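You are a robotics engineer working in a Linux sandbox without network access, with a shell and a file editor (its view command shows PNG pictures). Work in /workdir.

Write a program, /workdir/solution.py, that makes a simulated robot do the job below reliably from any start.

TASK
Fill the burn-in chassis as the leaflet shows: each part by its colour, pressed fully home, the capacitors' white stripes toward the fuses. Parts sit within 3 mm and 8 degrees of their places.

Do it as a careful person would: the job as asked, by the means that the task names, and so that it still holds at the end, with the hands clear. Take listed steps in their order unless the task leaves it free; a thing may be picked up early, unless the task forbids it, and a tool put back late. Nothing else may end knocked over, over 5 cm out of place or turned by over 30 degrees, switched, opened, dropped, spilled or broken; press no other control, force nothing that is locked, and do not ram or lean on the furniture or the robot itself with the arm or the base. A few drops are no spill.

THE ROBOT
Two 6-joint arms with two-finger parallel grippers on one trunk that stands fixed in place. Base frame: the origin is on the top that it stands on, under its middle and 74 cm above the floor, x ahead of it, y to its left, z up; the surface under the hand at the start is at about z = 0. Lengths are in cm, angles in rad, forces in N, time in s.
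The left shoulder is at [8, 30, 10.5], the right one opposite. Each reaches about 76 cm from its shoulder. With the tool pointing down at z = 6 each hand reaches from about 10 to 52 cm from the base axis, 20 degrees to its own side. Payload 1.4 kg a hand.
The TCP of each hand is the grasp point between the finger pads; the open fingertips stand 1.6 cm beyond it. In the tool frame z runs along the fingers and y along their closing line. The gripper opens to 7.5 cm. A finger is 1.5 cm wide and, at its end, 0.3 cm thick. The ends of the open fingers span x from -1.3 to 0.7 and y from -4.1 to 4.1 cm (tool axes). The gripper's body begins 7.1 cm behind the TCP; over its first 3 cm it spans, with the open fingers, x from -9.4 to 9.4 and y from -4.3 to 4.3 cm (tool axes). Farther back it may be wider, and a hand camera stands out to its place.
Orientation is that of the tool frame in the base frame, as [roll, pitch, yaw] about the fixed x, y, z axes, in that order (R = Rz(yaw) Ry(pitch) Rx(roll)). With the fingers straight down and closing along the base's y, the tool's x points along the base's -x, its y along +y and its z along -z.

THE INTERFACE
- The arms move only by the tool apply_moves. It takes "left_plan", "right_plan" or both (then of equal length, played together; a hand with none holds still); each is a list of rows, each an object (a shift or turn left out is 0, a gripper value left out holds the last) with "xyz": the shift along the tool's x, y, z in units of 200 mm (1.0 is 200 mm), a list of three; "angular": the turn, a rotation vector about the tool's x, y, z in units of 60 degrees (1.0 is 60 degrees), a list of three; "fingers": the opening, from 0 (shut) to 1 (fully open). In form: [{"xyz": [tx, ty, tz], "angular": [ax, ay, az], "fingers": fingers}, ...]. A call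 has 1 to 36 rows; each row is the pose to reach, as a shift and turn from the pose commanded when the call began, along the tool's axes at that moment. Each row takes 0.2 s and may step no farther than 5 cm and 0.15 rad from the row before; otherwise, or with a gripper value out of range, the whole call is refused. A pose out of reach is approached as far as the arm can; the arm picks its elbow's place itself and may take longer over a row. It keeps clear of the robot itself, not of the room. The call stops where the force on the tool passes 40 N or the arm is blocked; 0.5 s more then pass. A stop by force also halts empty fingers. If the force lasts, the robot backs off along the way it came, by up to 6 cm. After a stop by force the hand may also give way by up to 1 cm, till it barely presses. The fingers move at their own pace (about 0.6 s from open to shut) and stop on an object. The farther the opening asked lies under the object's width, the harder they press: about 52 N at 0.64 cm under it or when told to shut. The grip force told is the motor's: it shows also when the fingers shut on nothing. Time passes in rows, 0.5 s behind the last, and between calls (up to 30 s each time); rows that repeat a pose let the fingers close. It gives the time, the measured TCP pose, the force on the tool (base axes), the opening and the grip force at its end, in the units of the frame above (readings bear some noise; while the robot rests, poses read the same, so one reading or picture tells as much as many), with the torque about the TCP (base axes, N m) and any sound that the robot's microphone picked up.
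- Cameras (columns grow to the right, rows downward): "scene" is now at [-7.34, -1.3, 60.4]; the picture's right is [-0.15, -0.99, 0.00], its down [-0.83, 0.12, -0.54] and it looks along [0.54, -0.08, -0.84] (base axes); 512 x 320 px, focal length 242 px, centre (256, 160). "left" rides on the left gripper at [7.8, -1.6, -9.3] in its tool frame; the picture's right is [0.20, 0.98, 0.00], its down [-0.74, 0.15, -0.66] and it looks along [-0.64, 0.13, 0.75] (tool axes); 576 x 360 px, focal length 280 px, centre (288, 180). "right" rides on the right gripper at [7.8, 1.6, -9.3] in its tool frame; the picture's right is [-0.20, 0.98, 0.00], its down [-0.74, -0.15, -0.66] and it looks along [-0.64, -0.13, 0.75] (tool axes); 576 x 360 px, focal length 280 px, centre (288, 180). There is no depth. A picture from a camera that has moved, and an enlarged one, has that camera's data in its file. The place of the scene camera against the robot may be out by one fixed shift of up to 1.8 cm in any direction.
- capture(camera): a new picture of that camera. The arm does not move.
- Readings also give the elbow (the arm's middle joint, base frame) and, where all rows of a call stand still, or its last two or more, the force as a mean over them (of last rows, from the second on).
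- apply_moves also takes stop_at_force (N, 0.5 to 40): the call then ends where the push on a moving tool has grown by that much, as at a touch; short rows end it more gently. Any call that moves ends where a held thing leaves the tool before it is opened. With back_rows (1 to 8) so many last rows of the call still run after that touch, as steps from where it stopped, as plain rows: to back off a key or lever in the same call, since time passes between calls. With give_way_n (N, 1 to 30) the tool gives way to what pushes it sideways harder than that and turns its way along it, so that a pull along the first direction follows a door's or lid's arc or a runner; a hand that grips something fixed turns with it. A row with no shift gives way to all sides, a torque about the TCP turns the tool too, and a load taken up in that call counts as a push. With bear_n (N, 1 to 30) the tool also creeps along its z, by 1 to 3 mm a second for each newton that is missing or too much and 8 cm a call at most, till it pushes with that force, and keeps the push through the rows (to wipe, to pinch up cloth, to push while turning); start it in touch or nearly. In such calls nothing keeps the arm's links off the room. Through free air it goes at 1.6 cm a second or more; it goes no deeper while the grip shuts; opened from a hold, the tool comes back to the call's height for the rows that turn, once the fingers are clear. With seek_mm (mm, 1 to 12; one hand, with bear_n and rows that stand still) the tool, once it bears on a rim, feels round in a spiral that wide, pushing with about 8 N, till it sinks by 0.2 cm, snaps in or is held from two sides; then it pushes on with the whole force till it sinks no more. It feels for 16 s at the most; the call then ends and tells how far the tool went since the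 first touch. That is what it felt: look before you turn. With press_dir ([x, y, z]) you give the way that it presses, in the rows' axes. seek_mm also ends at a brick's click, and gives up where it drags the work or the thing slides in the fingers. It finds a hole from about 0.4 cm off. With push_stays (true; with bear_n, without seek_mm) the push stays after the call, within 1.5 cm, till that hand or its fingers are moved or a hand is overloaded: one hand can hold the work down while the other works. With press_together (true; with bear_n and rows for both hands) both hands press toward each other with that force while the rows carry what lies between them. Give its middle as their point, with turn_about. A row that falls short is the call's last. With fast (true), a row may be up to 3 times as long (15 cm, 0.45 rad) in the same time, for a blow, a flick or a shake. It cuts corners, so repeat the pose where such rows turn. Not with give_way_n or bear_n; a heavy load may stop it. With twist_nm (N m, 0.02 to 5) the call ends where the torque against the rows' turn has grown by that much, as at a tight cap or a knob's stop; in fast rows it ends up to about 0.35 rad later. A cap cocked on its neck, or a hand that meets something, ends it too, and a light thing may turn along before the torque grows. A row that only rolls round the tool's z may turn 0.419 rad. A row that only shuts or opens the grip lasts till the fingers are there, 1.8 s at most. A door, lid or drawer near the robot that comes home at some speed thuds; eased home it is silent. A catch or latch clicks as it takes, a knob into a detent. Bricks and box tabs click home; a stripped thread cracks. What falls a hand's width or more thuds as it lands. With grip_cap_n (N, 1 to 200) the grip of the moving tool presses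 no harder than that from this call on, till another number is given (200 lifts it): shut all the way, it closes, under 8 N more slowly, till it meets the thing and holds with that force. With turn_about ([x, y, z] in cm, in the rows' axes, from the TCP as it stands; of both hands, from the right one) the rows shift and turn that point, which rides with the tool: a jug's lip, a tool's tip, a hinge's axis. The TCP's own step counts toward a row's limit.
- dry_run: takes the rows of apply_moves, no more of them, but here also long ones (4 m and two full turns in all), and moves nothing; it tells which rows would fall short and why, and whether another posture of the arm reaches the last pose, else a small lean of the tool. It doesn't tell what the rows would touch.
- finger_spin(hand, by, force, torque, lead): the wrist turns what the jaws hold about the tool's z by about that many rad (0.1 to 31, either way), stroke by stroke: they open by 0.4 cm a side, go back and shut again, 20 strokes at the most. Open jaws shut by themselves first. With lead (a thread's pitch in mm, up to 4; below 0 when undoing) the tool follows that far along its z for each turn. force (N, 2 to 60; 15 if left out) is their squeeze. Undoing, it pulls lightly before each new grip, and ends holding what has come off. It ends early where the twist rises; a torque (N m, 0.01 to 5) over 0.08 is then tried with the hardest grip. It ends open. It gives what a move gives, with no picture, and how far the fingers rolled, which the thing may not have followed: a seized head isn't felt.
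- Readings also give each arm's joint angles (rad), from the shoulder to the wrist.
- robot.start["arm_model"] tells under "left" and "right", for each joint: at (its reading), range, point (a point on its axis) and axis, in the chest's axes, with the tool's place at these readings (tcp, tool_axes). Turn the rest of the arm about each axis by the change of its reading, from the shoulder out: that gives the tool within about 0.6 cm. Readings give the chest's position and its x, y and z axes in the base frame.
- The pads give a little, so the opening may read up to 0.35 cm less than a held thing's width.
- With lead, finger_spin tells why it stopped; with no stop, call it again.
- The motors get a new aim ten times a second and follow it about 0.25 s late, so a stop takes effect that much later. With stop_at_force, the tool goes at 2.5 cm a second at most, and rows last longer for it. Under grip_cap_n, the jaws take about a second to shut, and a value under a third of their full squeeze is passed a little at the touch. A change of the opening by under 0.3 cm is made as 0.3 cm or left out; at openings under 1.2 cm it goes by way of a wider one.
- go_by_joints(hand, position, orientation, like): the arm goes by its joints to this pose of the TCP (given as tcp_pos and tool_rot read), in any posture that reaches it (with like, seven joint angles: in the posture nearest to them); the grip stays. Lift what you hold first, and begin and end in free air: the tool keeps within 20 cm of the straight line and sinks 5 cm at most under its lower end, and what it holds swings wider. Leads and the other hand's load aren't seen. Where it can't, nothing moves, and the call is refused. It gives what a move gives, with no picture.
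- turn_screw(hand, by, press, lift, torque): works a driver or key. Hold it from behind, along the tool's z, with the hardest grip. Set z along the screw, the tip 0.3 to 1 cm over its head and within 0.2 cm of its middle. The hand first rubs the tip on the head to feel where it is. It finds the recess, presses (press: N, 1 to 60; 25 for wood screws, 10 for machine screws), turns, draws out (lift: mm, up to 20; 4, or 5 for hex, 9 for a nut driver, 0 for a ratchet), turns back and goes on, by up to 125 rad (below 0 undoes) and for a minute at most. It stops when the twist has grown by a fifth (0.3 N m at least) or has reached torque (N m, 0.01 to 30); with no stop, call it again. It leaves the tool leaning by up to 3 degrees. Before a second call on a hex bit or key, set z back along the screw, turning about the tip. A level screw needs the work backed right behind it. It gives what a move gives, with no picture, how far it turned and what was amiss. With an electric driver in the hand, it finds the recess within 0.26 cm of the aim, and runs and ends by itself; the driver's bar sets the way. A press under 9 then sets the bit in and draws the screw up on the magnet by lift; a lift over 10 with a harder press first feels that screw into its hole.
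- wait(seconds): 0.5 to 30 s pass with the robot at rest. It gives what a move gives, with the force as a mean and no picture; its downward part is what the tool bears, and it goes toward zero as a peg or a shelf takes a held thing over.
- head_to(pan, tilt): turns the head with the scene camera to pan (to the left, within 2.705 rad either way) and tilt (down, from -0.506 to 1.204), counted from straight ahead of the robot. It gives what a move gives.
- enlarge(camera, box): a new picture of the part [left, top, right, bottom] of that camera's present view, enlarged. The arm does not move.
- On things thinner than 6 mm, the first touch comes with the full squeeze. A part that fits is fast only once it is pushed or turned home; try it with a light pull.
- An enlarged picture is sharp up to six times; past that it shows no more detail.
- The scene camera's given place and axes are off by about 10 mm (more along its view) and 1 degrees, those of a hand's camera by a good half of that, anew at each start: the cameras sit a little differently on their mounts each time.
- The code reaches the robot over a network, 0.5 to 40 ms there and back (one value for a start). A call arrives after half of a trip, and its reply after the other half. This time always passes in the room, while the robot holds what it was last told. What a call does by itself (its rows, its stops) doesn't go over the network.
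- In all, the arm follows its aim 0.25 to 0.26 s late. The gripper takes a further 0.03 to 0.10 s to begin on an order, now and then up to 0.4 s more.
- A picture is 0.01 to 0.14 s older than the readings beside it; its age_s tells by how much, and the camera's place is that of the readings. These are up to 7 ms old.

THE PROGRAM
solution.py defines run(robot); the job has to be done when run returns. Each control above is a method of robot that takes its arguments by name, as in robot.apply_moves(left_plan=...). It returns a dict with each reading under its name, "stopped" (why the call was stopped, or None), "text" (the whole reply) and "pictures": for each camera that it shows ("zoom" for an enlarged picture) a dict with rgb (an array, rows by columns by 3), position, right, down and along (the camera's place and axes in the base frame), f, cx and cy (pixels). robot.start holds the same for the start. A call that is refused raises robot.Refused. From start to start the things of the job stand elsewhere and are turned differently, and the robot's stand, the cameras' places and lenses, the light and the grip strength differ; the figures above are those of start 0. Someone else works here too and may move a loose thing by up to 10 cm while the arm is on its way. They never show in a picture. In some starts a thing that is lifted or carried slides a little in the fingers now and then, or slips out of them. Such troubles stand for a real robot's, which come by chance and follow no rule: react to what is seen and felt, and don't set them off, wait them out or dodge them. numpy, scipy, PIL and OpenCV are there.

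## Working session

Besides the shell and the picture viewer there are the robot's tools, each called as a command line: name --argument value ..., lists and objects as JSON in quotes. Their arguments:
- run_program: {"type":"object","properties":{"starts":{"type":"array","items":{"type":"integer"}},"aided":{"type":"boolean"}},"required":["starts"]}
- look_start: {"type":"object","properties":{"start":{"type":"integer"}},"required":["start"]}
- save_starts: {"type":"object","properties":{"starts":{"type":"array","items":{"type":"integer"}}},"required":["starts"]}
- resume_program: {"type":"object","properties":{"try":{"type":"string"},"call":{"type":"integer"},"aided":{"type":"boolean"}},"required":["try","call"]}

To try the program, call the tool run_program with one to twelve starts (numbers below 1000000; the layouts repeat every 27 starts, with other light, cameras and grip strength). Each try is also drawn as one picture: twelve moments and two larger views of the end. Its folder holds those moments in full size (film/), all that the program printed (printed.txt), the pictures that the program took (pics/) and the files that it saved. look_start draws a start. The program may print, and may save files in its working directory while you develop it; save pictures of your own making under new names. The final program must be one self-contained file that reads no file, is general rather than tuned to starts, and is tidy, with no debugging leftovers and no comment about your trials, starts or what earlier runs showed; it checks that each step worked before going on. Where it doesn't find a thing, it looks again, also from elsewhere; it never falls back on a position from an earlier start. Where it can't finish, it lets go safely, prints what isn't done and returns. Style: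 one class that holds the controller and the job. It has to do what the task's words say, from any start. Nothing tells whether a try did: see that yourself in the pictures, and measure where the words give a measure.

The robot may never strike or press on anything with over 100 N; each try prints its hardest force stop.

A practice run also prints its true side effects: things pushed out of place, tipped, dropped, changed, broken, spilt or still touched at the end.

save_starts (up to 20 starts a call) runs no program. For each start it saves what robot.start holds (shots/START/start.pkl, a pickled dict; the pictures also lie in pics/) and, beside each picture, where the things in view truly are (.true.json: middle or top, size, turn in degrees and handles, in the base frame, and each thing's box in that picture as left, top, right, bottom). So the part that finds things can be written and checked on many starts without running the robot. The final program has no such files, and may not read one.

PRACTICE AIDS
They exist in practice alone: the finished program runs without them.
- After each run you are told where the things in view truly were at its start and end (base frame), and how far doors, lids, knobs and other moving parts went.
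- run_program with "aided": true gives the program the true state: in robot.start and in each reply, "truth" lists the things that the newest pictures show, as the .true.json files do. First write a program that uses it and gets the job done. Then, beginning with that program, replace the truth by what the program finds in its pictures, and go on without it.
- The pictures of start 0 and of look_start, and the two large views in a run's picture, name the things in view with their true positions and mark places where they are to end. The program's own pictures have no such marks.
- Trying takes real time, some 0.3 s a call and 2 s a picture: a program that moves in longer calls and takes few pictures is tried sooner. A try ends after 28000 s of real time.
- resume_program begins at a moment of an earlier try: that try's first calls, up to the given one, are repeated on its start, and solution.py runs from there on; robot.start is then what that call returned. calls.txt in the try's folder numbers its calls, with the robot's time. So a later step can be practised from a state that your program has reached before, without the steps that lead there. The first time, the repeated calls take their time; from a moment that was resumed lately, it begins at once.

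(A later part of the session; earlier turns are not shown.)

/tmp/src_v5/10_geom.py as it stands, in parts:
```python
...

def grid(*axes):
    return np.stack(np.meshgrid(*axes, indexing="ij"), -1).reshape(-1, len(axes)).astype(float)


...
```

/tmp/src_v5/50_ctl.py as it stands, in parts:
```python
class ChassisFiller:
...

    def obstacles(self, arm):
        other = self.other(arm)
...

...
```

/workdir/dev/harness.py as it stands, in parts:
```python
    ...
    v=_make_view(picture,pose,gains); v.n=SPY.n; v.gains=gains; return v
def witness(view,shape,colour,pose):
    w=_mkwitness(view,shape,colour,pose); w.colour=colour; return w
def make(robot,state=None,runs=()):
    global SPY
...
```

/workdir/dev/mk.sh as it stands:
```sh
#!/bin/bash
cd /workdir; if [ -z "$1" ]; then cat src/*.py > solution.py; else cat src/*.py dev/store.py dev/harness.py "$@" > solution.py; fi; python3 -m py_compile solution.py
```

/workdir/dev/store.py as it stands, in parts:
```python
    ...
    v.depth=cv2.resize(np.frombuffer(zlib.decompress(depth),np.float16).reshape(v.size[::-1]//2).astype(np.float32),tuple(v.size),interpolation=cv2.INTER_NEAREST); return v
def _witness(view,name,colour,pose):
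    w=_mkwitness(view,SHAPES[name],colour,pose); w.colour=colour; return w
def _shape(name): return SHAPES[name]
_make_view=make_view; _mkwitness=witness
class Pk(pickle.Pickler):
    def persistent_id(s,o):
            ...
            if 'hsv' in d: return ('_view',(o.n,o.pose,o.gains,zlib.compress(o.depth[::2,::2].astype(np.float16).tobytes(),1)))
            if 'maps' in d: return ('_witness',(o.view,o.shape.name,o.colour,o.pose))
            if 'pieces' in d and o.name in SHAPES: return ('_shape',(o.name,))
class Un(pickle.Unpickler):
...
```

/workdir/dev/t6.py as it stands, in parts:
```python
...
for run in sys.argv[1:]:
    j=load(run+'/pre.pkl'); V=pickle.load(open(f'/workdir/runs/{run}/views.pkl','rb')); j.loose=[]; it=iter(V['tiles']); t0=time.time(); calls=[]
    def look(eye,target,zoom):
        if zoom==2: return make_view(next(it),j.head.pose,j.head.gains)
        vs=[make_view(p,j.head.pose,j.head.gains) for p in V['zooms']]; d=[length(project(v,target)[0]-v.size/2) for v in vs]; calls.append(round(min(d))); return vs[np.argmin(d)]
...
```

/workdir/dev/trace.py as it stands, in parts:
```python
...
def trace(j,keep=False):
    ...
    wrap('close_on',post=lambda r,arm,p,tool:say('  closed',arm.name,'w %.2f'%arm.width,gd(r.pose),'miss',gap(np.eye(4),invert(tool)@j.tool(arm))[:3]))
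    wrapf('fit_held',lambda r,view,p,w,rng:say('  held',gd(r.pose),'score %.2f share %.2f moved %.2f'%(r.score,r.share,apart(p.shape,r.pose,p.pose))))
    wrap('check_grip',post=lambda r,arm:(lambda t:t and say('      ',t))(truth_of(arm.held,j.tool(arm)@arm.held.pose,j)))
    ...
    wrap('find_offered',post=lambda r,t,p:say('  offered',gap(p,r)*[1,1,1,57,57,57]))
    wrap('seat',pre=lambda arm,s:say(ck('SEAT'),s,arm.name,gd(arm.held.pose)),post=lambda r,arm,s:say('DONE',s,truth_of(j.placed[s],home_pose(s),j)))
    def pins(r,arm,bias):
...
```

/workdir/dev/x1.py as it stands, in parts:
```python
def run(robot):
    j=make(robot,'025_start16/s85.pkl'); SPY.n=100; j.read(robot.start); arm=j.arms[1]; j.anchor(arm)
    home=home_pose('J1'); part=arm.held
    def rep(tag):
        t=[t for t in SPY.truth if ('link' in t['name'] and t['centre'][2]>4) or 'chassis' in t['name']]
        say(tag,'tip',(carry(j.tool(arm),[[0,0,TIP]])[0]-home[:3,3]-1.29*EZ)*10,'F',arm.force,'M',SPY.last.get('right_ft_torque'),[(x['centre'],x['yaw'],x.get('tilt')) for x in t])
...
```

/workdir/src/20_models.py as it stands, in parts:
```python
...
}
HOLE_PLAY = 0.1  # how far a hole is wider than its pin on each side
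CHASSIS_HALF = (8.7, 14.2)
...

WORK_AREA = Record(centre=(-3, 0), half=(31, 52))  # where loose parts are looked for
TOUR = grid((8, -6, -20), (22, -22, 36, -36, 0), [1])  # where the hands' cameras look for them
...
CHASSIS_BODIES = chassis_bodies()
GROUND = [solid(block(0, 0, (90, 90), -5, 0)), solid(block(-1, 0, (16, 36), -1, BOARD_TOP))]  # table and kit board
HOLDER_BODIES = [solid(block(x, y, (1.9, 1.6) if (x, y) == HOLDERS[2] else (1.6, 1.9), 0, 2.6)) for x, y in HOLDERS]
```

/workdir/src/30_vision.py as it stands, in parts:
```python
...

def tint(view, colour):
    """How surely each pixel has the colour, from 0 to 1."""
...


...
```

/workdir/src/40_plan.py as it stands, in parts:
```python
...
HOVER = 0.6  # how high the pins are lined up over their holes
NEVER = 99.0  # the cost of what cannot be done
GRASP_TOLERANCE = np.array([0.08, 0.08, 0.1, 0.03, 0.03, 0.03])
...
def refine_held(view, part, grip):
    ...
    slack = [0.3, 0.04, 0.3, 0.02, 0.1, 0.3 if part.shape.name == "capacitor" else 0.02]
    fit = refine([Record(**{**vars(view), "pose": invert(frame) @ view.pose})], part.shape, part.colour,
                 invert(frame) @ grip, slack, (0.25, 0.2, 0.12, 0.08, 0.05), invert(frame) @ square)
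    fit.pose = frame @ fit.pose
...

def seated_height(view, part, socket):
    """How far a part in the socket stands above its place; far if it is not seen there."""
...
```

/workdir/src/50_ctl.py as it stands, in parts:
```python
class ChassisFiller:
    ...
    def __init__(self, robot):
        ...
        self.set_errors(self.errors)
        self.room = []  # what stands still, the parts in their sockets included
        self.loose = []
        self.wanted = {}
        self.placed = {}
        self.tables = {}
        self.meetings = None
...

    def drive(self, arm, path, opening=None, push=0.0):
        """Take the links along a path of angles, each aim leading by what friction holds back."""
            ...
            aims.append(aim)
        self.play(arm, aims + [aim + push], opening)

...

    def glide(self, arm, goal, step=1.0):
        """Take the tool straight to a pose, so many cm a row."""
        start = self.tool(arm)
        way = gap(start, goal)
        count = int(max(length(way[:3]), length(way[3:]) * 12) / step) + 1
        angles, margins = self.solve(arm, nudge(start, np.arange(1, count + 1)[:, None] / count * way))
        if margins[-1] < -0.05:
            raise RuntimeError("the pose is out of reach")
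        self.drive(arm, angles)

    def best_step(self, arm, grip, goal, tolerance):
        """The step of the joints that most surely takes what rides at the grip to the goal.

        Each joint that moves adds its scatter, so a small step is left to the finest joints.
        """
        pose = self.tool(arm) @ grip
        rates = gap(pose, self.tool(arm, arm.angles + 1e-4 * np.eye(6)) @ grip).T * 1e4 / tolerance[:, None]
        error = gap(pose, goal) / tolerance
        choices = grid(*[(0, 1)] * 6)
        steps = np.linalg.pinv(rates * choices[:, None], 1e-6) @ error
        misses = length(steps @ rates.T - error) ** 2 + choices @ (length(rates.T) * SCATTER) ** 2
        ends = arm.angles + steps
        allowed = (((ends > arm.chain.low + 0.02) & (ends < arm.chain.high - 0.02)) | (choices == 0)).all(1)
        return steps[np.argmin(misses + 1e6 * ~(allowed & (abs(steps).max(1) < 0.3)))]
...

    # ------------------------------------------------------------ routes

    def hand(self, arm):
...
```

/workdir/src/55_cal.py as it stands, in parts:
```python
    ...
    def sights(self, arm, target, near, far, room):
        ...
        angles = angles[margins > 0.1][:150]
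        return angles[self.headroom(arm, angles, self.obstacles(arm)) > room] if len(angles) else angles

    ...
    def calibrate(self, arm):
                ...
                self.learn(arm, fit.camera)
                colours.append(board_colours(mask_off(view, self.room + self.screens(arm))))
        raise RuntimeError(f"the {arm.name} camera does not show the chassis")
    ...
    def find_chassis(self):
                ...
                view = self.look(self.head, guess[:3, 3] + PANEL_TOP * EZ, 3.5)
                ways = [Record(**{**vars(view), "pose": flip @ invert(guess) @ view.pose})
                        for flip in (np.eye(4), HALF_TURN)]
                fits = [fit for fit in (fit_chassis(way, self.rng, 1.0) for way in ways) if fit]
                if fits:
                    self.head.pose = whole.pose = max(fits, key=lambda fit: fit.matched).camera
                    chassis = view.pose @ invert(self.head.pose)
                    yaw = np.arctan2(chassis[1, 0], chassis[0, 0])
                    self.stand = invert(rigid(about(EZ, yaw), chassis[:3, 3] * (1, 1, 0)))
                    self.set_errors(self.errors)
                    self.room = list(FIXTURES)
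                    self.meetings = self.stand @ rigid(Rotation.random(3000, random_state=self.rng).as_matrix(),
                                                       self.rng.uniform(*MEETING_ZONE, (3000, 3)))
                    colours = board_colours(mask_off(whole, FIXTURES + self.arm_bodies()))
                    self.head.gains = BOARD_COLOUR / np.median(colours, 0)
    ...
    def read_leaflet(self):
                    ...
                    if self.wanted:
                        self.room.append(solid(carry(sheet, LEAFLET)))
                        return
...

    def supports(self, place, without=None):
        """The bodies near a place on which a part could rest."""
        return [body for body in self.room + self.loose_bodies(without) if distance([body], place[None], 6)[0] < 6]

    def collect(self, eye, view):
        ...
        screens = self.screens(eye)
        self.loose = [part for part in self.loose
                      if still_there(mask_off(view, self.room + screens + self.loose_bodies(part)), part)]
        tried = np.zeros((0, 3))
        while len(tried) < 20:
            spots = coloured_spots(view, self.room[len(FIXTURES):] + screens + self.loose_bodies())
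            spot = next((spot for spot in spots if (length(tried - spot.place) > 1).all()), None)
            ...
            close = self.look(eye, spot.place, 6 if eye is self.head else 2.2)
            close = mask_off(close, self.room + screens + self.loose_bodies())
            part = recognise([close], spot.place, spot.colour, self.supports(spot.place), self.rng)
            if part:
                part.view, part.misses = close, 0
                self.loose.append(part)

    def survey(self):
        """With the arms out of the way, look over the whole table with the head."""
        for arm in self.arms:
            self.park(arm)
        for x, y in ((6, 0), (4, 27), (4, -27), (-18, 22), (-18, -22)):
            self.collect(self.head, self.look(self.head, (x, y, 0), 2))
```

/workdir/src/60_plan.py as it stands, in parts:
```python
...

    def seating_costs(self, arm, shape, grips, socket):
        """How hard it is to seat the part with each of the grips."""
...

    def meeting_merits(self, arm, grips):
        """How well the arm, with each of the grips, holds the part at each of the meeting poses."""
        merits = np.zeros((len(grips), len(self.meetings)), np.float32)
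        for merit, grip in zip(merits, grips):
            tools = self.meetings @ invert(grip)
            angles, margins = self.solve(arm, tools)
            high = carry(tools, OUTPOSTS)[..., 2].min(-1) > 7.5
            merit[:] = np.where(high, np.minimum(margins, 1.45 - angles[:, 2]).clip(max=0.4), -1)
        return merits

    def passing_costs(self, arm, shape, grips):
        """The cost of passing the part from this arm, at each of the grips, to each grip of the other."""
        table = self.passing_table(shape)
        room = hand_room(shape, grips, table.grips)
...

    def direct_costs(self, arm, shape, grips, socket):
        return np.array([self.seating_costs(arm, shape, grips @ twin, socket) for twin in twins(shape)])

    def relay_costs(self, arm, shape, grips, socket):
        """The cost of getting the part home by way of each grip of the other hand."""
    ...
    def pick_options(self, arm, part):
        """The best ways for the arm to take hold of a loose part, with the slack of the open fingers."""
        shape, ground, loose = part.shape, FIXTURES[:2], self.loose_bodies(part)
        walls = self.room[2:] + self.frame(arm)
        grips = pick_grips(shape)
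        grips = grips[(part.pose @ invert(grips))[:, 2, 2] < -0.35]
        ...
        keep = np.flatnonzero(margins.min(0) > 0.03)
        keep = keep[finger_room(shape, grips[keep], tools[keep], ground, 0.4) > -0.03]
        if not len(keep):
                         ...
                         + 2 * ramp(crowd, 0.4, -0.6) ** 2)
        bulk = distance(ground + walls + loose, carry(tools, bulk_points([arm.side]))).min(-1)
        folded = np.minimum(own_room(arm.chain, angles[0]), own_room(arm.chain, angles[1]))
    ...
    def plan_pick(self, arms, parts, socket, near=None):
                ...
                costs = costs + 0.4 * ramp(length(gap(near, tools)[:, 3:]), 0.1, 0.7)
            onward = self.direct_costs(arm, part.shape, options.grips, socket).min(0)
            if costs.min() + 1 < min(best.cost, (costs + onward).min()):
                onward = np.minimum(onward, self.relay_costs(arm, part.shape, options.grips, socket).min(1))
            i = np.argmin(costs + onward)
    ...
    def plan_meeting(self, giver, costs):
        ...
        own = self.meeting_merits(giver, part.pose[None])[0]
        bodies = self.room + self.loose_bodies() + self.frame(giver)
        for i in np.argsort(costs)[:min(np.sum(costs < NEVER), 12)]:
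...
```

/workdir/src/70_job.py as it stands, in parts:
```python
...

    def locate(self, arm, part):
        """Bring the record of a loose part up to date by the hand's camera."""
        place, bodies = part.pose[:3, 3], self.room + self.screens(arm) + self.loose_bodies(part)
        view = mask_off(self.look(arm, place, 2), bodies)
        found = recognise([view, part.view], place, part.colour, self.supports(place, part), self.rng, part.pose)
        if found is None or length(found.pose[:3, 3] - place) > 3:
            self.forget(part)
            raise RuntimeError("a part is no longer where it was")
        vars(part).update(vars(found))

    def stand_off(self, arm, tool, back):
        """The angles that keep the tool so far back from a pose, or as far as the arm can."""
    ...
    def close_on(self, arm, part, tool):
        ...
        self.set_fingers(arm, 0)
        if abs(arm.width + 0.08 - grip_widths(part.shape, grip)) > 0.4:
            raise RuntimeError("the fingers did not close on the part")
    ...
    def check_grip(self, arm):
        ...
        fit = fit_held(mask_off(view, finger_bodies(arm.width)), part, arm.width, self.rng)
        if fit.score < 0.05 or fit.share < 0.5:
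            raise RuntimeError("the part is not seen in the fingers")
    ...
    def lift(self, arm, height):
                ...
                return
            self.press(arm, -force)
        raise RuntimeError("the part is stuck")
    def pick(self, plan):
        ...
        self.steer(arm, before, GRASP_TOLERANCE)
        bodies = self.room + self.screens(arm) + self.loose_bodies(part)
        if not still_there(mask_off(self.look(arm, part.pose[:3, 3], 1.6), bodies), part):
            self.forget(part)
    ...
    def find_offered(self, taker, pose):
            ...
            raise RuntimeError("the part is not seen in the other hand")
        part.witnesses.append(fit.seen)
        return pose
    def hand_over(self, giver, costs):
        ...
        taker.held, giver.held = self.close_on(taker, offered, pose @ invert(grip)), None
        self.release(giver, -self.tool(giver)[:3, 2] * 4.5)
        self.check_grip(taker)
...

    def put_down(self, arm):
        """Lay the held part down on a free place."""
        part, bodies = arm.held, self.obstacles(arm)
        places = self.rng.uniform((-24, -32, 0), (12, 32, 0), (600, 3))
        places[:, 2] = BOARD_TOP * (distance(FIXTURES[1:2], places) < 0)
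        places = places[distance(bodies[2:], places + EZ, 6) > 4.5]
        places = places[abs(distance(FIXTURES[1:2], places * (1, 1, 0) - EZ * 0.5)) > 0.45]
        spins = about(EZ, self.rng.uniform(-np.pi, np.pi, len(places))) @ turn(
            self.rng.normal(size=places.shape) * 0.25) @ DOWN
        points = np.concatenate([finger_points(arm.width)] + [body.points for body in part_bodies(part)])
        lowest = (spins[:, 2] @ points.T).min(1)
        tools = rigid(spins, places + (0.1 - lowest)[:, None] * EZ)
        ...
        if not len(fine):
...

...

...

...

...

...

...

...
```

View /workdir/start0/pics/000_scene.png

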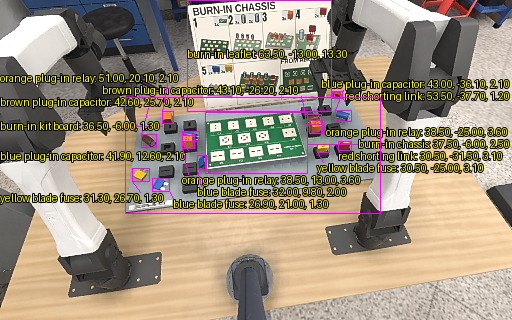

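```bash
cd /workdir; cat > /tmp/edit1.py <<'EOF'
exec(open('/workdir/dev/ed.py').read())
# ---- geometry
sub('src/10_geom.py','''def grid(*axes):''','''def levelled(pose):
    """The pose set flat on the table."""
    return rigid(about(EZ, np.arctan2(pose[1, 0], pose[0, 0])), pose[:3, 3] * (1, 1, 0))


def grid(*axes):''')
sub('src/20_models.py','''HOLE_PLAY = 0.1''','''SOCKET_SPOTS = np.array([(x, y, SOCKET_TOP) for _, x, y in SOCKETS.values()])
HOLE_PLAY = 0.1''')
sub('src/30_vision.py','''def tint(view, colour):''','''def reframed(view, frame):
    """The view with its camera's pose given in another frame."""
    return Record(**{**vars(view), "pose": invert(frame) @ view.pose})


def tint(view, colour):''')
sub('src/40_plan.py','''    fit = refine([Record(**{**vars(view), "pose": invert(frame) @ view.pose})], part.shape, part.colour,
                 invert(frame) @ grip, slack, (0.25, 0.2, 0.12, 0.08, 0.05), invert(frame) @ square)''','''    fit = refine([reframed(view, frame)], part.shape, part.colour, invert(frame) @ grip, slack,
                 (0.25, 0.2, 0.12, 0.08, 0.05), invert(frame) @ square)''')
redef('src/40_plan.py','seated_height','''
def seated_height(view, part, home):
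    """How far a part stands above its place; far if it is not seen in the socket, the right way round."""
    seen = witness(view, part.shape, part.colour, home)
    poses = shift(np.arange(0, KINDS[part.shape.name].pin + 0.2, 0.1)[:, None] * EZ) @ home
    fit = refine([view], part.shape, part.colour, poses[rate(seen, poses, True).argmax()],
                 [0.04, 0.04, 0.5, 0.02, 0.02, 0.05], (0.2, 0.12, 0.08, 0.05))
    right, turned = rate(seen, fit.pose @ [np.eye(4), HALF_TURN], True)
    height = fit.pose[2, 3] - home[2, 3]
    standing = apart(part.shape, fit.pose, shift(height * EZ) @ home) < 0.6
    return height if standing and fit.share > 0.35 and right > max(0.15, turned - 0.06) else FAR
''')
# ---- controller
sub('src/50_ctl.py','''        self.room = []  # what stands still, the parts in their sockets included
        self.loose = []
        self.wanted = {}
        self.placed = {}
''','''        self.chassis = None
        self.leaflet = []
        self.wanted = {}  # the colour for each socket
        self.loose = []
        self.placed = {}  # the part in each socket
        self.done = set()  # the sockets whose parts are home
''')
sub('src/50_ctl.py','def drive(self, arm, path, opening=None, push=0.0):','def drive(self, arm, path, opening=None):')
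sub('src/50_ctl.py','self.play(arm, aims + [aim + push], opening)','self.play(arm, aims + [aim], opening)')
redef('src/50_ctl.py','glide','''
    def glide(self, arm, goal, step=1.0):
        """Take the tool straight toward a pose, so many cm a row, as far as the arm reaches."""
        start = self.tool(arm)
        way = gap(start, goal)
        count = int(max(length(way[:3]), length(way[3:]) * 12) / step) + 1
        angles, margins = self.solve(arm, nudge(start, np.arange(1, count + 1)[:, None] / count * way))
        within = np.flatnonzero(margins > -0.05)
        if not len(within):
            raise RuntimeError("the pose is out of reach")
        self.drive(arm, angles[:within[-1] + 1])

    def press(self, arm, point, *forces):
        """Push a point of the tool straight down with each of the forces in turn, then ease off."""
        try:
            for force in forces:
                spot = carry(forward(arm.chain, arm.q)[0], [point])[0]
                aim = arm.q - force * jacobian(arm.chain, arm.q, spot)[2] / STIFFNESS
                self.play(arm, np.r_[np.linspace(arm.aim, aim, 6)[1:], [aim] * 2])
            self.relax(arm)
        except RuntimeError:
            pass  # the robot has eased off by itself; what the push did is looked at next
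''')
sub('src/50_ctl.py','    # ------------------------------------------------------------ routes\n','    # ------------------------------------------------------------ what stands where, and routes through it\n')
redef('src/50_ctl.py','loose_bodies','''
    def home(self, socket):
        return self.chassis @ home_pose(socket)

    def loose_bodies(self, without=None):
        return [body for part in self.loose if part is not without for body in part_bodies(part)]

    def fittings(self, without=None):
        """The leaflet and the parts in their sockets."""
        return self.leaflet + [moved(part.shape.body, self.home(socket))
                               for socket, part in self.placed.items() if part is not without]

    def furniture(self):
        """What stands on the kit board, besides the parts."""
        return HOLDER_BODIES + [moved(body, self.chassis) for body in CHASSIS_BODIES]

    def things(self, without=None):
        """The table and all that is on it, if need be without one part."""
        if self.chassis is None:
            return []
        return GROUND + self.furniture() + self.fittings(without) + self.loose_bodies(without)
''')
redef('src/50_ctl.py','obstacles','''
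    def obstacles(self, arm, without=None):
        other = self.other(arm)
        return self.things(without) + self.frame(arm) + self.hand(other) + self.limbs(other)
''')
# ---- calibration and finding
sub('src/55_cal.py','mask_off(view, self.room + self.screens(arm))))','mask_off(view, self.things() + self.screens(arm))))')
sub('src/55_cal.py','''                ways = [Record(**{**vars(view), "pose": flip @ invert(guess) @ view.pose})
                        for flip in (np.eye(4), HALF_TURN)]
''','''                ways = reframed(view, guess), reframed(view, guess @ HALF_TURN)
''')
sub('src/55_cal.py','''                    chassis = view.pose @ invert(self.head.pose)
                    yaw = np.arctan2(chassis[1, 0], chassis[0, 0])
                    self.stand = invert(rigid(about(EZ, yaw), chassis[:3, 3] * (1, 1, 0)))
                    self.set_errors(self.errors)
                    self.room = list(FIXTURES)
''','''                    self.chassis, self.stand = np.eye(4), invert(levelled(view.pose @ invert(self.head.pose)))
                    self.set_errors(self.errors)
''')
sub('src/55_cal.py','mask_off(whole, FIXTURES + self.arm_bodies())','mask_off(whole, self.things() + self.arm_bodies())')
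sub('src/55_cal.py','self.room.append(solid(carry(sheet, LEAFLET)))','self.leaflet = [solid(carry(sheet, LEAFLET))]')
redef('src/55_cal.py','supports','''
    def align(self, eye, view):
        """Set a view in its true place by the sockets, and note if the chassis has moved; False if they don't show."""
        masked = mask_off(view, self.fittings() + self.loose_bodies() + self.screens(eye))
        guesses = [(self.chassis, doubt) for doubt in (0.3, 0.8, 2.0)]
        if eye is self.head:
            guesses += [(guess if guess[0, 0] > 0 else guess @ HALF_TURN, 1.0) for guess in chassis_guesses(view)]
        best = None
        for guess, doubt in guesses:
            fit = fit_chassis(reframed(masked, guess), self.rng, doubt)
            if fit and (best is None or fit.matched > 1.1 * best.matched):
                best = fit
            if best and best.share > 0.68:
                break
        if best is None:
            return False
        chassis = levelled(view.pose @ invert(best.camera))
        if length(gap(self.chassis, chassis) * (1, 1, 1, 12, 12, 12)) > 0.3:
            self.chassis = chassis
        view.pose = self.chassis @ best.camera
        return True

    def supports(self, place, without=None):
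        """The bodies near a place on which a part could rest."""
        return [body for body in self.things(without) if distance([body], place[None], 6)[0] < 6]

    def belongs(self, part, socket):
        return (part.shape.name, part.colour) == (SOCKETS[socket][0], self.wanted[socket])

    def register(self, part):
        """Note a part that has been found: as placed if it stands in a socket that it belongs in."""
        for socket in SOCKETS:
            home = self.home(socket)
            raised = shift(np.clip(part.pose[2, 3] - home[2, 3], 0, KINDS[part.shape.name].pin) * EZ) @ home
            if socket not in self.placed and self.belongs(part, socket) and apart(part.shape, part.pose, raised) < 0.6:
                self.placed[socket] = part
                return
        self.loose.append(part)
''')
sub('src/55_cal.py','''        self.loose = [part for part in self.loose
                      if still_there(mask_off(view, self.room + screens + self.loose_bodies(part)), part)]''','''        self.loose = [part for part in self.loose if still_there(mask_off(view, self.things(part) + screens), part)]''')
sub('src/55_cal.py','self.room[len(FIXTURES):] + screens + self.loose_bodies())','self.fittings() + self.loose_bodies() + screens)')
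sub('src/55_cal.py','mask_off(close, self.room + screens + self.loose_bodies())','mask_off(close, self.things() + screens)')
sub('src/55_cal.py','''                part.view, part.misses = close, 0
                self.loose.append(part)''','''                part.view, part.misses = close, 0
                self.register(part)''')
redef('src/55_cal.py','survey','''
    def survey(self):
        """With the arms out of the way, look at the chassis and over the whole table with the head."""
        for arm in self.arms:
            self.park(arm)
        view = self.look(self.head, self.chassis[:3, 3] + PANEL_TOP * EZ, 3.5)
        self.align(self.head, view)
        for socket, part in self.placed.items():
            if tinted_share(mask_off(view, self.things(part) + self.arm_bodies()), part, self.home(socket)) < 0.5:
                self.done.discard(socket)
        for x, y in ((6, 0), (4, 27), (4, -27), (-18, 22), (-18, -22)):
            self.collect(self.head, self.look(self.head, (x, y, 0), 2))
''')
# ---- planning
redef('src/60_plan.py','seating_costs','''
    def blindness(self, arm, tools):
        """The cost of having few sockets in the hand camera's picture at each of these poses."""
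        local = carry(invert(tools @ arm.mount) @ self.chassis, SOCKET_SPOTS)
        field = 0.9 * np.array([arm.lens["cx"], arm.lens["cy"]]) / arm.lens["f"]
        return ramp((abs(local[..., :2]) < local[..., 2:] * field).all(-1).sum(-1), 6, 2) ** 2

    def seating_costs(self, arm, part, grips, socket):
        """How hard it is to seat the part with each of the grips."""
        shape, tools = part.shape, self.home(socket) @ invert(grips)
        lift = shift((KINDS[shape.name].pin + HOVER + 0.3) * EZ)
        margins = np.minimum(self.solve(arm, tools)[1], self.solve(arm, lift @ tools)[1])
        lean = np.arccos(grips[:, 2, 2].clip(-1, 1))
        costs = np.full(len(grips), NEVER)
        fine = np.flatnonzero((margins > 0.02) & (lean < 0.85))
        if len(fine):
            grips, tools, bodies = grips[fine], tools[fine], self.things(part)
            room = finger_room(shape, grips, tools, bodies, opened=0.35)
            bulk = distance(bodies, carry(tools, bulk_points([arm.side]))).min(-1)
            tips = carry(invert(grips), [TIP * EZ, (TIP - 1) * EZ - 0.4 * EX])
            slant = np.arccos(np.sum(unit(grips[:, :3, 3] - arm.mount[:3, 3]) * grips[:, :3, 2], 1))
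            costs[fine] = (ramp(slant, 0.7, 0.25) ** 2 + 0.6 * lean[fine] ** 2 + self.blindness(arm, lift @ tools)
                           + 0.8 * ramp(margins[fine], 0.15, 0.02) ** 2
                           + 0.8 * ramp(room, 0.6, 0.1) ** 2 + 0.5 * ramp(bulk, 2, 0.7)
                           + ramp(length(tips[..., :2].mean(1)), 0.4, 1.4) + grip_costs(shape, grips)
                           + NEVER * ((room < 0.1) | (bulk < 0.7) | (slant < 0.22)))
        return costs

    def plan_press(self, arm, socket):
        """The best pose in which the shut fingertips stand on the part in the socket, and their lowest point."""
        part = self.placed[socket]
        yaw, lean = grid(spread(np.pi, 0.25), np.linspace(-0.6, 0.6, 9)).T
        spins = np.r_[[self.tool(arm)[:3, :3]], about(EZ, yaw) @ about(EY, lean) @ DOWN]
        points = np.outer(np.interp(spins[:, 2, 0], (-0.1, 0.1), FINGER[0, 2:0:-1]), EX) + TIP * EZ
        tools = rigid(spins, self.home(socket)[:3, 3] + part.shape.half[2] * EZ) @ shift(-points)
        raised = shift((KINDS[part.shape.name].pin + 0.4) * EZ) @ tools
        angles, margins = self.solve(arm, np.array([tools, raised]))
        room = self.headroom(arm, angles[0], self.things(part) + self.frame(arm), 0)
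        costs = (3 * (1 + spins[:, 2, 2]) + 0.4 * length(angles[1] - arm.angles) + self.blindness(arm, raised)
                 + ramp(margins.min(0), 0.15, 0.02) ** 2 + ramp(room, 1.2, 0.3) ** 2
                 + 0.3 * part.misses * self.rng.random(len(tools)) + NEVER * ((margins.min(0) < 0.02) | (room < 0.3)))
        best = costs.argmin()
        return Record(cost=costs[best], arm=arm, tool=tools[best], point=points[best], raised=angles[1, best])
''')
redef('src/60_plan.py','meeting_merits','''
    def meeting_merits(self, arm, grips):
        """How well the arm, with each of the grips, holds the part at each meeting pose and backs off from it."""
        merits = np.full((len(grips), len(self.meetings)), -1, np.float32)
        for merit, grip in zip(merits, grips):
            tools = self.meetings @ invert(grip)
            angles, margins = self.solve(arm, tools)
            fine = np.flatnonzero((margins > 0) & (carry(tools, OUTPOSTS)[..., 2].min(-1) > 7.5))
            if len(fine):
                backed = self.solve(arm, tools[fine] @ shift(-BACK_OFF * EZ))[1]
                merit[fine] = np.min([margins[fine], backed + 0.05, 1.45 - angles[fine, 2]], 0).clip(max=0.4)
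        return merits
''')
sub('src/40_plan.py','NEVER = 99.0','BACK_OFF = 4.5  # how far a hand draws back from a part that it has passed on\nNEVER = 99.0')
redef('src/60_plan.py','direct_costs','''
    def direct_costs(self, arm, part, grips, socket):
        return np.array([self.seating_costs(arm, part, grips @ twin, socket) for twin in twins(part.shape)])
''')
redef('src/60_plan.py','relay_costs','''
    def indirect_costs(self, arm, part, grips, socket):
        """The cost of getting the part home by way of each grip of the other hand."""
        table = self.passing_table(part.shape)
        left = direct = {each.name: self.direct_costs(each, part, table.grips, socket).min(0) for each in self.arms}
        for _ in range(2):
            onward = {each.name: (table.costs[each.name] + left[self.other(each).name]).min(1) for each in self.arms}
            left = {name: np.minimum(direct[name], onward[name]) for name in direct}
        return self.passing_costs(arm, part.shape, grips) + left[self.other(arm).name]
''')
sub('src/60_plan.py','''        shape, ground, loose = part.shape, FIXTURES[:2], self.loose_bodies(part)
        walls = self.room[2:] + self.frame(arm)
''','''        shape, loose = part.shape, self.loose_bodies(part)
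        walls = self.furniture() + self.fittings() + self.frame(arm)
''')
sub('src/60_plan.py','tools[keep], ground, 0.4)','tools[keep], GROUND, 0.4)')
sub('src/60_plan.py','distance(ground + walls','distance(GROUND + walls')
sub('src/60_plan.py','self.direct_costs(arm, part.shape, options.grips','self.direct_costs(arm, part, options.grips')
sub('src/60_plan.py','self.relay_costs(arm, part.shape, options.grips','self.indirect_costs(arm, part, options.grips')
sub('src/60_plan.py','bodies = self.room + self.loose_bodies() + self.frame(giver)','bodies = self.things() + self.frame(giver)')
# ---- the job
J='src/70_job.py'
redef(J,'locate','''
    def locate(self, arm, part):
        """Bring the record of a loose part up to date by the hand's camera."""
        place = part.pose[:3, 3]
        view = mask_off(self.look(arm, place, 2), self.things(part) + self.screens(arm))
        found = recognise([view, part.view], place, part.colour, self.supports(place, part), self.rng, part.pose)
        if found is None or length(found.pose[:3, 3] - place) > (2 if found.shape is part.shape else 1):
            self.forget(part)
            raise RuntimeError("a part is no longer where it was")
        vars(part).update(vars(found))
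''')
sub(J,'arm.width + 0.08 - grip_widths','arm.width + PAD_GIVE - grip_widths')
sub(J,'if fit.score < 0.05 or fit.share < 0.5:','if fit.shown < 0.4 or fit.share < 0.4:')
sub(J,'self.press(arm, -force)','self.press(arm, arm.held.pose[:3, 3], -force)')
sub(J,'''        bodies = self.room + self.screens(arm) + self.loose_bodies(part)
''','''        bodies = self.things(part) + self.screens(arm)
''')
sub(J,'part.witnesses.append(fit.seen)','part.votes = part.votes + fit.votes')
sub(J,'-self.tool(giver)[:3, 2] * 4.5)','-self.tool(giver)[:3, 2] * BACK_OFF)')
redef(J,'put_down','''
    def put_down(self, arm):
        """Lay the held part down on a free place, as flat as the grip allows."""
        part, bodies = arm.held, self.obstacles(arm)
        places = self.rng.uniform((-24, -30, 0), (12, 30, 0), (3000, 3))
        inward = -distance([solid(block(*BOARD.centre, BOARD.half, -9, 9))], places)
        places[:, 2] = BOARD_TOP * (inward > 0)
        places = places[(distance(bodies[len(GROUND):], places + EZ, 6) > 4) & (abs(inward) > 2.5)]
        spins = about(EZ, self.rng.uniform(-np.pi, np.pi, len(places))) @ turn(
            self.rng.normal(size=places.shape) * 0.5) @ DOWN
        points = np.concatenate([finger_points(arm.width)] + [body.points for body in part_bodies(part)])
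        tools = rigid(spins, places + (0.1 - (spins[:, 2] @ points.T).min(1))[:, None] * EZ)
        angles, margins = self.solve(arm, np.array([shift(3 * EZ) @ tools, tools]))
        fine = np.flatnonzero(margins.min(0) > 0.05)
        fine = fine[self.headroom(arm, angles[0, fine], bodies, 4) > 2.8] if len(fine) else fine
        if not len(fine):
            raise RuntimeError("there is no free place for the part")
        middles = (tools[fine] @ part.pose)[:, :3, 3]
        best = fine[np.argmin(middles[:, 2] - places[fine, 2] + 0.03 * length(middles[:, :2]))]
        self.travel(arm, angles[0, best])
        self.glide(arm, tools[best], 0.5)
        self.release(arm, 4 * EZ)
''')
sub('src/20_models.py','''WORK_AREA = ''','''BOARD = Record(centre=(-1, 0), half=(16, 36))  # the kit board under the chassis and the holders
WORK_AREA = ''')
sub('src/20_models.py','solid(block(-1, 0, (16, 36), -1, BOARD_TOP))]  # table and kit board','solid(block(*BOARD.centre, BOARD.half, -1, BOARD_TOP))]')
redef(J,'sight_chassis','''
    def sight_chassis(self, arm):
        """A view from a hand over the chassis, set in its true place by the sockets."""
        view = self.look(arm)
        if not self.align(arm, view):
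            raise RuntimeError("the sockets are not seen")
        return view
''')
sub(J,'''        touch = home_pose(socket) @ shift(shape.half[2] * EZ)
        for allowed in np.linspace(0.04, 0.08, 7):
            tool, tips = self.sight_pins(arm, bias)
''','''        for allowed in np.linspace(0.04, 0.08, 7):
            tool, tips = self.sight_pins(arm, bias)
            touch = self.home(socket) @ shift(shape.half[2] * EZ)
''')
s=open('/workdir/'+J).read()
a=s.index('    def press(self, arm, force):'); b=s.index('    def look_closer(self, place):')
s=s[:a]+'''    def sink(self, arm, tips, depth, rows):
        """Lower the pins by so much, from the shoulder alone."""
        step = self.sinking(arm, arm.angles, tips, depth)
        self.drive(arm, np.linspace(arm.angles, arm.angles + step, rows + 1)[1:])

    def enter(self, arm, socket):
        """Get the pins into their holes."""
        bias = np.zeros(3)
        for _ in range(5):
            tips, height = self.line_up(arm, socket, bias)
            self.sink(arm, tips, height + 0.7, 8)
            self.press(arm, tips[:3, 3], ENTERING_FORCE)
            try:
                tool, tips = self.sight_pins(arm, bias)
                depth = SOCKET_TOP - (tool @ tips)[2, 3]
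            except RuntimeError:
                tool, depth = self.tool(arm), 0.0
            if depth > 0.3:
                return
            low = self.tool(arm)[2, 3]
            self.sink(arm, tips, -HOVER, 3)
            self.relax(arm)
            if self.tool(arm)[2, 3] < low + HOVER / 3:
                return  # the holes hold the pins back
            # The pins stood on the socket, which tells how far they are from the camera.
            sight = tips[:3, 3] - arm.mount[:3, 3]
            bias = (bias + sight * depth / (tool[2, :3] @ sight)).clip(-0.25, 0.25)
        raise RuntimeError("the pins do not find their holes")

    def seat(self, arm, socket):
        """Set the held part into the socket and let go of it."""
        part, kind = arm.held, KINDS[arm.held.shape.name]
        self.park(self.other(arm))
        for height in (2.0, 0.4):
            costs = self.direct_costs(arm, part, part.pose[None], socket)[:, 0]
            if costs.min() >= NEVER:
                raise RuntimeError("the part cannot be seated with this grip")
            part.pose = part.pose @ twins(part.shape)[costs.argmin()]
            tool = shift((kind.pin + HOVER + height) * EZ) @ self.home(socket) @ invert(part.pose)
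            self.travel(arm, self.solve(arm, tool)[0])
            if height > 1:
                self.sight_chassis(arm)
                self.check_grip(arm)
        self.relax(arm)
        self.enter(arm, socket)
        part.misses, self.placed[socket] = 0, part
        lowest = carry(self.tool(arm), finger_points(arm.width))[:, 2].min()
        self.release(arm, (SOCKET_TOP + 2 * kind.half[2] + kind.pin + 0.4 - lowest) * EZ)

    def inspect(self, arm, socket):
        """How far the part in the socket stands above its place, and the hand's true pose."""
        view, part = self.sight_chassis(arm), self.placed[socket]
        tool = view.pose @ invert(arm.mount)
        view = mask_off(view, self.fittings(part) + [moved(body, tool) for body in finger_bodies(arm.width)])
        height = seated_height(view, part, self.home(socket))
        if height == FAR:
            del self.placed[socket]
            raise RuntimeError("the part does not stand in its socket")
        part.view, part.pose = view, shift(height * EZ) @ self.home(socket)
        return height, tool

    def press_home(self, socket):
        """Press the part in the socket home with the shut fingertips, and look whether it is."""
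        part = self.placed[socket]
        plan = min((self.plan_press(arm, socket) for arm in self.arms), key=lambda plan: plan.cost)
        arm, part.misses = plan.arm, part.misses + 1
        if plan.cost >= NEVER:
            raise RuntimeError("no hand can press on the part")
        self.park(self.other(arm))
        grip = invert(plan.tool) @ self.home(socket)
        self.travel(arm, plan.raised, 0)
        height, tool = self.inspect(arm, socket)
        for allowed in (0.18, 0.25):
            goal = self.tool(arm) @ invert(tool) @ self.home(socket) @ invert(grip)
            over = shift((height + 0.4) * EZ) @ goal
            self.glide(arm, over, 0.5)
            self.steer(arm, over, GRASP_TOLERANCE)
            self.glide(arm, shift(-0.2 * EZ) @ goal, 0.25)
            self.press(arm, plan.point, *PRESSING_FORCES)
            self.glide(arm, shift(1.5 * EZ) @ goal, 0.5)
            height, tool = self.inspect(arm, socket)
            if height < allowed:
                return self.done.add(socket)
        if part.misses > 1:
            self.loose.append(self.placed.pop(socket))
        raise RuntimeError("the part does not go home")

    # ------------------------------------------------------------ the job

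    def deliver(self, arm, socket):
        """Pass the held part from hand to hand until it can be seated, and seat it."""
        for _ in range(5):
            part, grip = arm.held, arm.held.pose[None]
            onward = self.indirect_costs(arm, part, grip, socket)[0]
            if self.direct_costs(arm, part, grip, socket).min() < min(onward.min(), NEVER):
                return self.seat(arm, socket)
            self.hand_over(arm, onward)
            arm = self.other(arm)
        raise RuntimeError("no grip was found that seats the part")

    def on_chassis(self, part):
        return (abs((invert(self.chassis) @ part.pose)[:2, 3]) < CHASSIS_HALF).all()

    def search(self, socket):
        """Plan how to fetch a part for the socket; where that fails, look again, from ever more places."""
        stops = [None, None] + [part.pose[:3, 3] for part in self.loose if part.colour == self.wanted[socket]]
        for i, place in enumerate(stops + list(TOUR)):
            if i == 1:
                self.survey()
            if place is not None:
                self.look_closer(place)
            if socket in self.placed:
                return None
            spares = [part for part in self.loose if self.belongs(part, socket)]
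            strays = [part for part in spares if self.on_chassis(part) and part.misses < 3]
            plan = self.plan_pick(self.arms, strays, socket) or self.plan_pick(self.arms, spares, socket)
            if plan:
                return plan
        return None

'''+s[b:]
a=s.index('    def recover(self):'); b=s.index('    def prepare(self):')
s=s[:a]+'''    def back_off(self, arm):
        """Get a hand into free air: parked if it is empty, else where its camera sees the part well."""
        if arm.width < 0.6:
            arm.held = None
        elif arm.held is None and arm.opening < 0.5:
            self.set_fingers(arm, arm.width + 0.8)
        cramped = self.headroom(arm, arm.angles[None], self.obstacles(arm), arm.width)[0] < 1.5
        if arm.held is None:
            if cramped:
                self.glide(arm, self.tool(arm) @ shift(-3.5 * EZ), 0.5)
            return self.park(arm)
        if cramped:
            self.lift(arm, 2.5)
        sights = self.sights(arm, np.array([-12, -10 * arm.side, 0]), 22, 30, 3)
        if len(sights):
            self.travel(arm, sights[np.argmin(length(sights - arm.angles))])

    def attempt(self, step, *arguments):
        """Take a step; gives whether it went without a setback."""
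        try:
            step(*arguments)
        except (RuntimeError, self.robot.Refused) as setback:
            print("Setback:", setback)
            return False
        return True

    def holder(self):
        return next((arm for arm in self.arms if arm.held), None)

    def recover(self):
        """After a setback, free both hands, and look round unless the part is still held."""
        for arm in sorted(self.arms, key=lambda arm: arm.held is not None):
            self.attempt(self.back_off, arm)
        if self.holder() is None:
            self.attempt(self.survey)

    def advance(self, socket):
        """Do what comes next for the socket: fetch a part, bring the one that is held, or press it home."""
        if self.holder():
            self.check_grip(self.holder())
            self.deliver(self.holder(), socket)
        elif socket not in self.placed:
            plan = self.search(socket)
            if plan:
                plan.part.misses += 1
                self.pick(plan)
                self.deliver(plan.arm, socket)
            elif socket not in self.placed:
                self.setbacks[socket] += 3
                raise RuntimeError(f"no part for {socket} is found within reach")
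        self.press_home(socket)

    def next_socket(self):
        """The socket to work on: one of the first step that is not done, or None."""
        left = [socket for socket in SOCKETS if socket not in self.done and self.setbacks[socket] < PATIENCE]
        return min(left, default=None, key=lambda socket: (
            list(KINDS).index(SOCKETS[socket][0]), socket not in self.placed, self.setbacks[socket] // 4))

    def fill(self):
        """Fill the sockets in the order of the leaflet's steps."""
        while (socket := self.next_socket()) is not None:
            for _ in range(4):
                if self.attempt(self.advance, socket):
                    break
                self.setbacks[socket] += 1
                self.recover()
                if self.holder() is None:
                    break
            if self.holder():
                self.attempt(self.put_down, self.holder())
                self.recover()
            if self.holder():
                return

'''+s[b:]
a=s.index('    def work(self):')
s=s[:a]+'''    def work(self):
        """Do the job, look it over, and leave with the hands empty and clear."""
        if self.attempt(self.prepare):
            self.fill()
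            self.attempt(self.survey)
            self.fill()
        for arm in self.arms:
            if arm.held:
                self.attempt(self.put_down, arm)
            self.attempt(self.park, arm)
        missing = [socket for socket in SOCKETS if socket not in self.done]
        print("Not done: " + ", ".join(missing) if missing else "All parts are home.")
'''
open('/workdir/'+J,'w').write(s)
sub('src/50_ctl.py','''        self.tables = {}''','''        self.setbacks = dict.fromkeys(SOCKETS, 0)
        self.tables = {}''')
sub('src/40_plan.py','NEVER = 99.0','''ENTERING_FORCE = 16  # N that the joints are asked for, their friction included
PRESSING_FORCES = (22, 41)
PATIENCE = 12  # setbacks after which a socket is given up
NEVER = 99.0''')
EOF
python3 /tmp/edit1.py && grep -n "self.room\|FIXTURES\|witnesses\b\|relay_costs\|spares(" src/*.py; dev/mk.sh; python3 -m pyflakes solution.py 2>&1 | head
```

```text
src/30_vision.py:350:    witnesses = [witness(view, shape, colour, seeds[0]) for view in views]
src/30_vision.py:353:    for seen in witnesses:
src/30_vision.py:361:        shifts = np.array([best_shift(seen, guess) for seen in witnesses])
src/30_vision.py:364:        fit.ratings = [rate(seen, shift([offset]) @ fit.pose, True)[0] for seen, offset in zip(witnesses, fit.shifts)]
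src/30_vision.py:369:    fit.votes = sum(vote(seen, shift(offset) @ fit.pose) for seen, offset in zip(witnesses, fit.shifts))
python3.13: No module named pyflakes
```

```bash
cd /workdir; cat > /tmp/edit2.py <<'EOF'
exec(open('/workdir/dev/ed.py').read())
sub('src/70_job.py','''        self.relax(arm)
        self.set_fingers(arm, arm.width + 0.8)
        arm.held = None
''','''        arm.held = None
        self.relax(arm)
        self.set_fingers(arm, arm.width + 0.8)
''')
sub('src/50_ctl.py','def obstacles(self, arm, without=None):','def obstacles(self, arm):')
sub('src/50_ctl.py','return self.things(without) + self.frame(arm)','return self.things() + self.frame(arm)')
sub('dev/t6.py',"j.loose=[];","j.loose=[]; j.chassis=np.eye(4); j.leaflet=[j.room[-1]]; j.placed={}; j.done=set(); j.align=lambda *a:True;")
sub('dev/t6.py',"        if zoom==2:","        if zoom==3.5: return None\n        if zoom==2:")
sub('dev/store.py',"""def _witness(view,name,colour,pose):
    w=_mkwitness(view,SHAPES[name],colour,pose); w.colour=colour; return w
""","""def _witness(view,name,colour,pose): return None
""")
sub('dev/store.py',"            if 'maps' in d: return ('_witness',(o.view,o.shape.name,o.colour,o.pose))\n","")
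sub('dev/harness.py',"""def witness(view,shape,colour,pose):
    w=_mkwitness(view,shape,colour,pose); w.colour=colour; return w
""","")
T='dev/trace.py'
s=open('/workdir/'+T).read(); a=s.index("    wrap('seat',")
s=s[:a]+'''    wrap('seat',pre=lambda arm,s:say(ck('SEAT'),s,arm.name,gd(arm.held.pose)))
    def pins(r,arm,bias):
        P=r[0]@r[1]; s=min(SOCKETS,key=lambda s:length(P[:2,3]-j.home(s)[:2,3])); T=j.home(s)@shift(arm.held.shape.half[2]*EZ)
        say('    pins',gap(T,P)*[10,10,10,57,57,57],'grip',arm.held.pose[:3,3],truth_of(arm.held,r[0]@shift(bias)@arm.held.pose,j))
    wrap('sight_pins',post=pins)
    wrap('press',pre=lambda arm,p,*f:say('  press',f))
    wrap('relax',pre=lambda arm:abs(arm.force[2])>9 and say('      F',arm.force))
    wrap('press_home',pre=lambda s:say(ck('PRESS'),s),post=lambda r,s:say('DONE',s,truth_of(j.placed[s],j.home(s),j)))
    def insp(r,arm,s):
        p=j.placed[s]; say('  proud %.2f'%r[0],arm.name,'tilt %.0f'%np.degrees(np.arccos(-r[1][2,2])),'drift',gap(r[1],j.tool(arm))[:3],truth_of(p,j.home(s),j))
    wrap('inspect',post=insp)
    wrap('put_down',pre=lambda arm:say(ck('PUT'),arm.name))
    wrap('recover',pre=lambda:ck('REC'))
    A=C.align; FC=G['fit_chassis']; L=[]
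    def fc(view,rng,doubt):
        r=FC(view,rng,doubt); L.append((doubt,)+((int(r.matched),round(float(r.share),2)) if r else ())); return r
    G['fit_chassis']=fc
    def align(self,eye,view):
        L.clear(); c=self.chassis; p=view.pose; r=A(self,eye,view)
        if len(L)>1 or c is not self.chassis or not r: say('    align',eye.name,L,gap(np.eye(4),self.chassis)[[0,1,5]]*[1,1,57],[(t['centre'],t['yaw']) for t in SPY.truth or [] if 'chassis' in t['name']])
        note('align',view=view,prior=p,chassis=c,after=self.chassis,fits=list(L),eye=eye.name,truth=SPY.truth,org=j.__dict__.get('_org')); return r
    C.align=align
    G['print']=lambda *a:say('**',*a)
'''
s=s.replace("'score %.2f share %.2f moved %.2f'%(r.score,r.share,","'score %.2f share %.2f shown %.2f moved %.2f'%(r.score,r.share,r.shown,")
open('/workdir/'+T,'w').write(s)
open('/workdir/dev/full.py','w').write('''def run(robot):
    j=make(robot); trace(j); SPY.limit=LIMIT
    guard(j,j.work)
LIMIT=1100
''')
EOF
python3 /tmp/edit2.py; time python3 dev/t6.py 022_start0 022_start13
```

```text
022_start0 13 [4, 17, 8, 10, 4, 5, 29, 16, 14, 19, 4, 11, 7] t 4.4
2 True bro capa 90 97.0 [-0.92  0.46  1.7 ] tilt 133 pin -170 m 5.9
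022_start13 13 [11, 11, 14, 2, 10, 3, 41, 8, 5, 5, 12, 8, 13] t 4.3
15 True bro capa 90 -163.0 [0.86 0.15 0.03] tilt  90 pin   17 m 6.9
16 False blu fuse 90 -137.0 [1.01 0.75 0.25] tilt  47 pin   32 m 3.1
real	0m9.182s
user	0m15.563s
sys	0m0.323s
```

View /tmp/a.png

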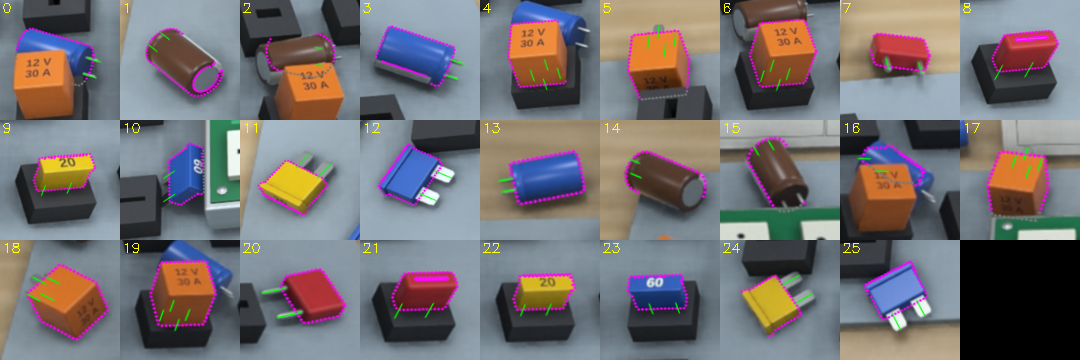

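```bash
cd /workdir
sed -i 's/^LIMIT=.*/LIMIT=260/' dev/full.py; dev/mk.sh dev/trace.py dev/full.py
```

```text
(no output)
```

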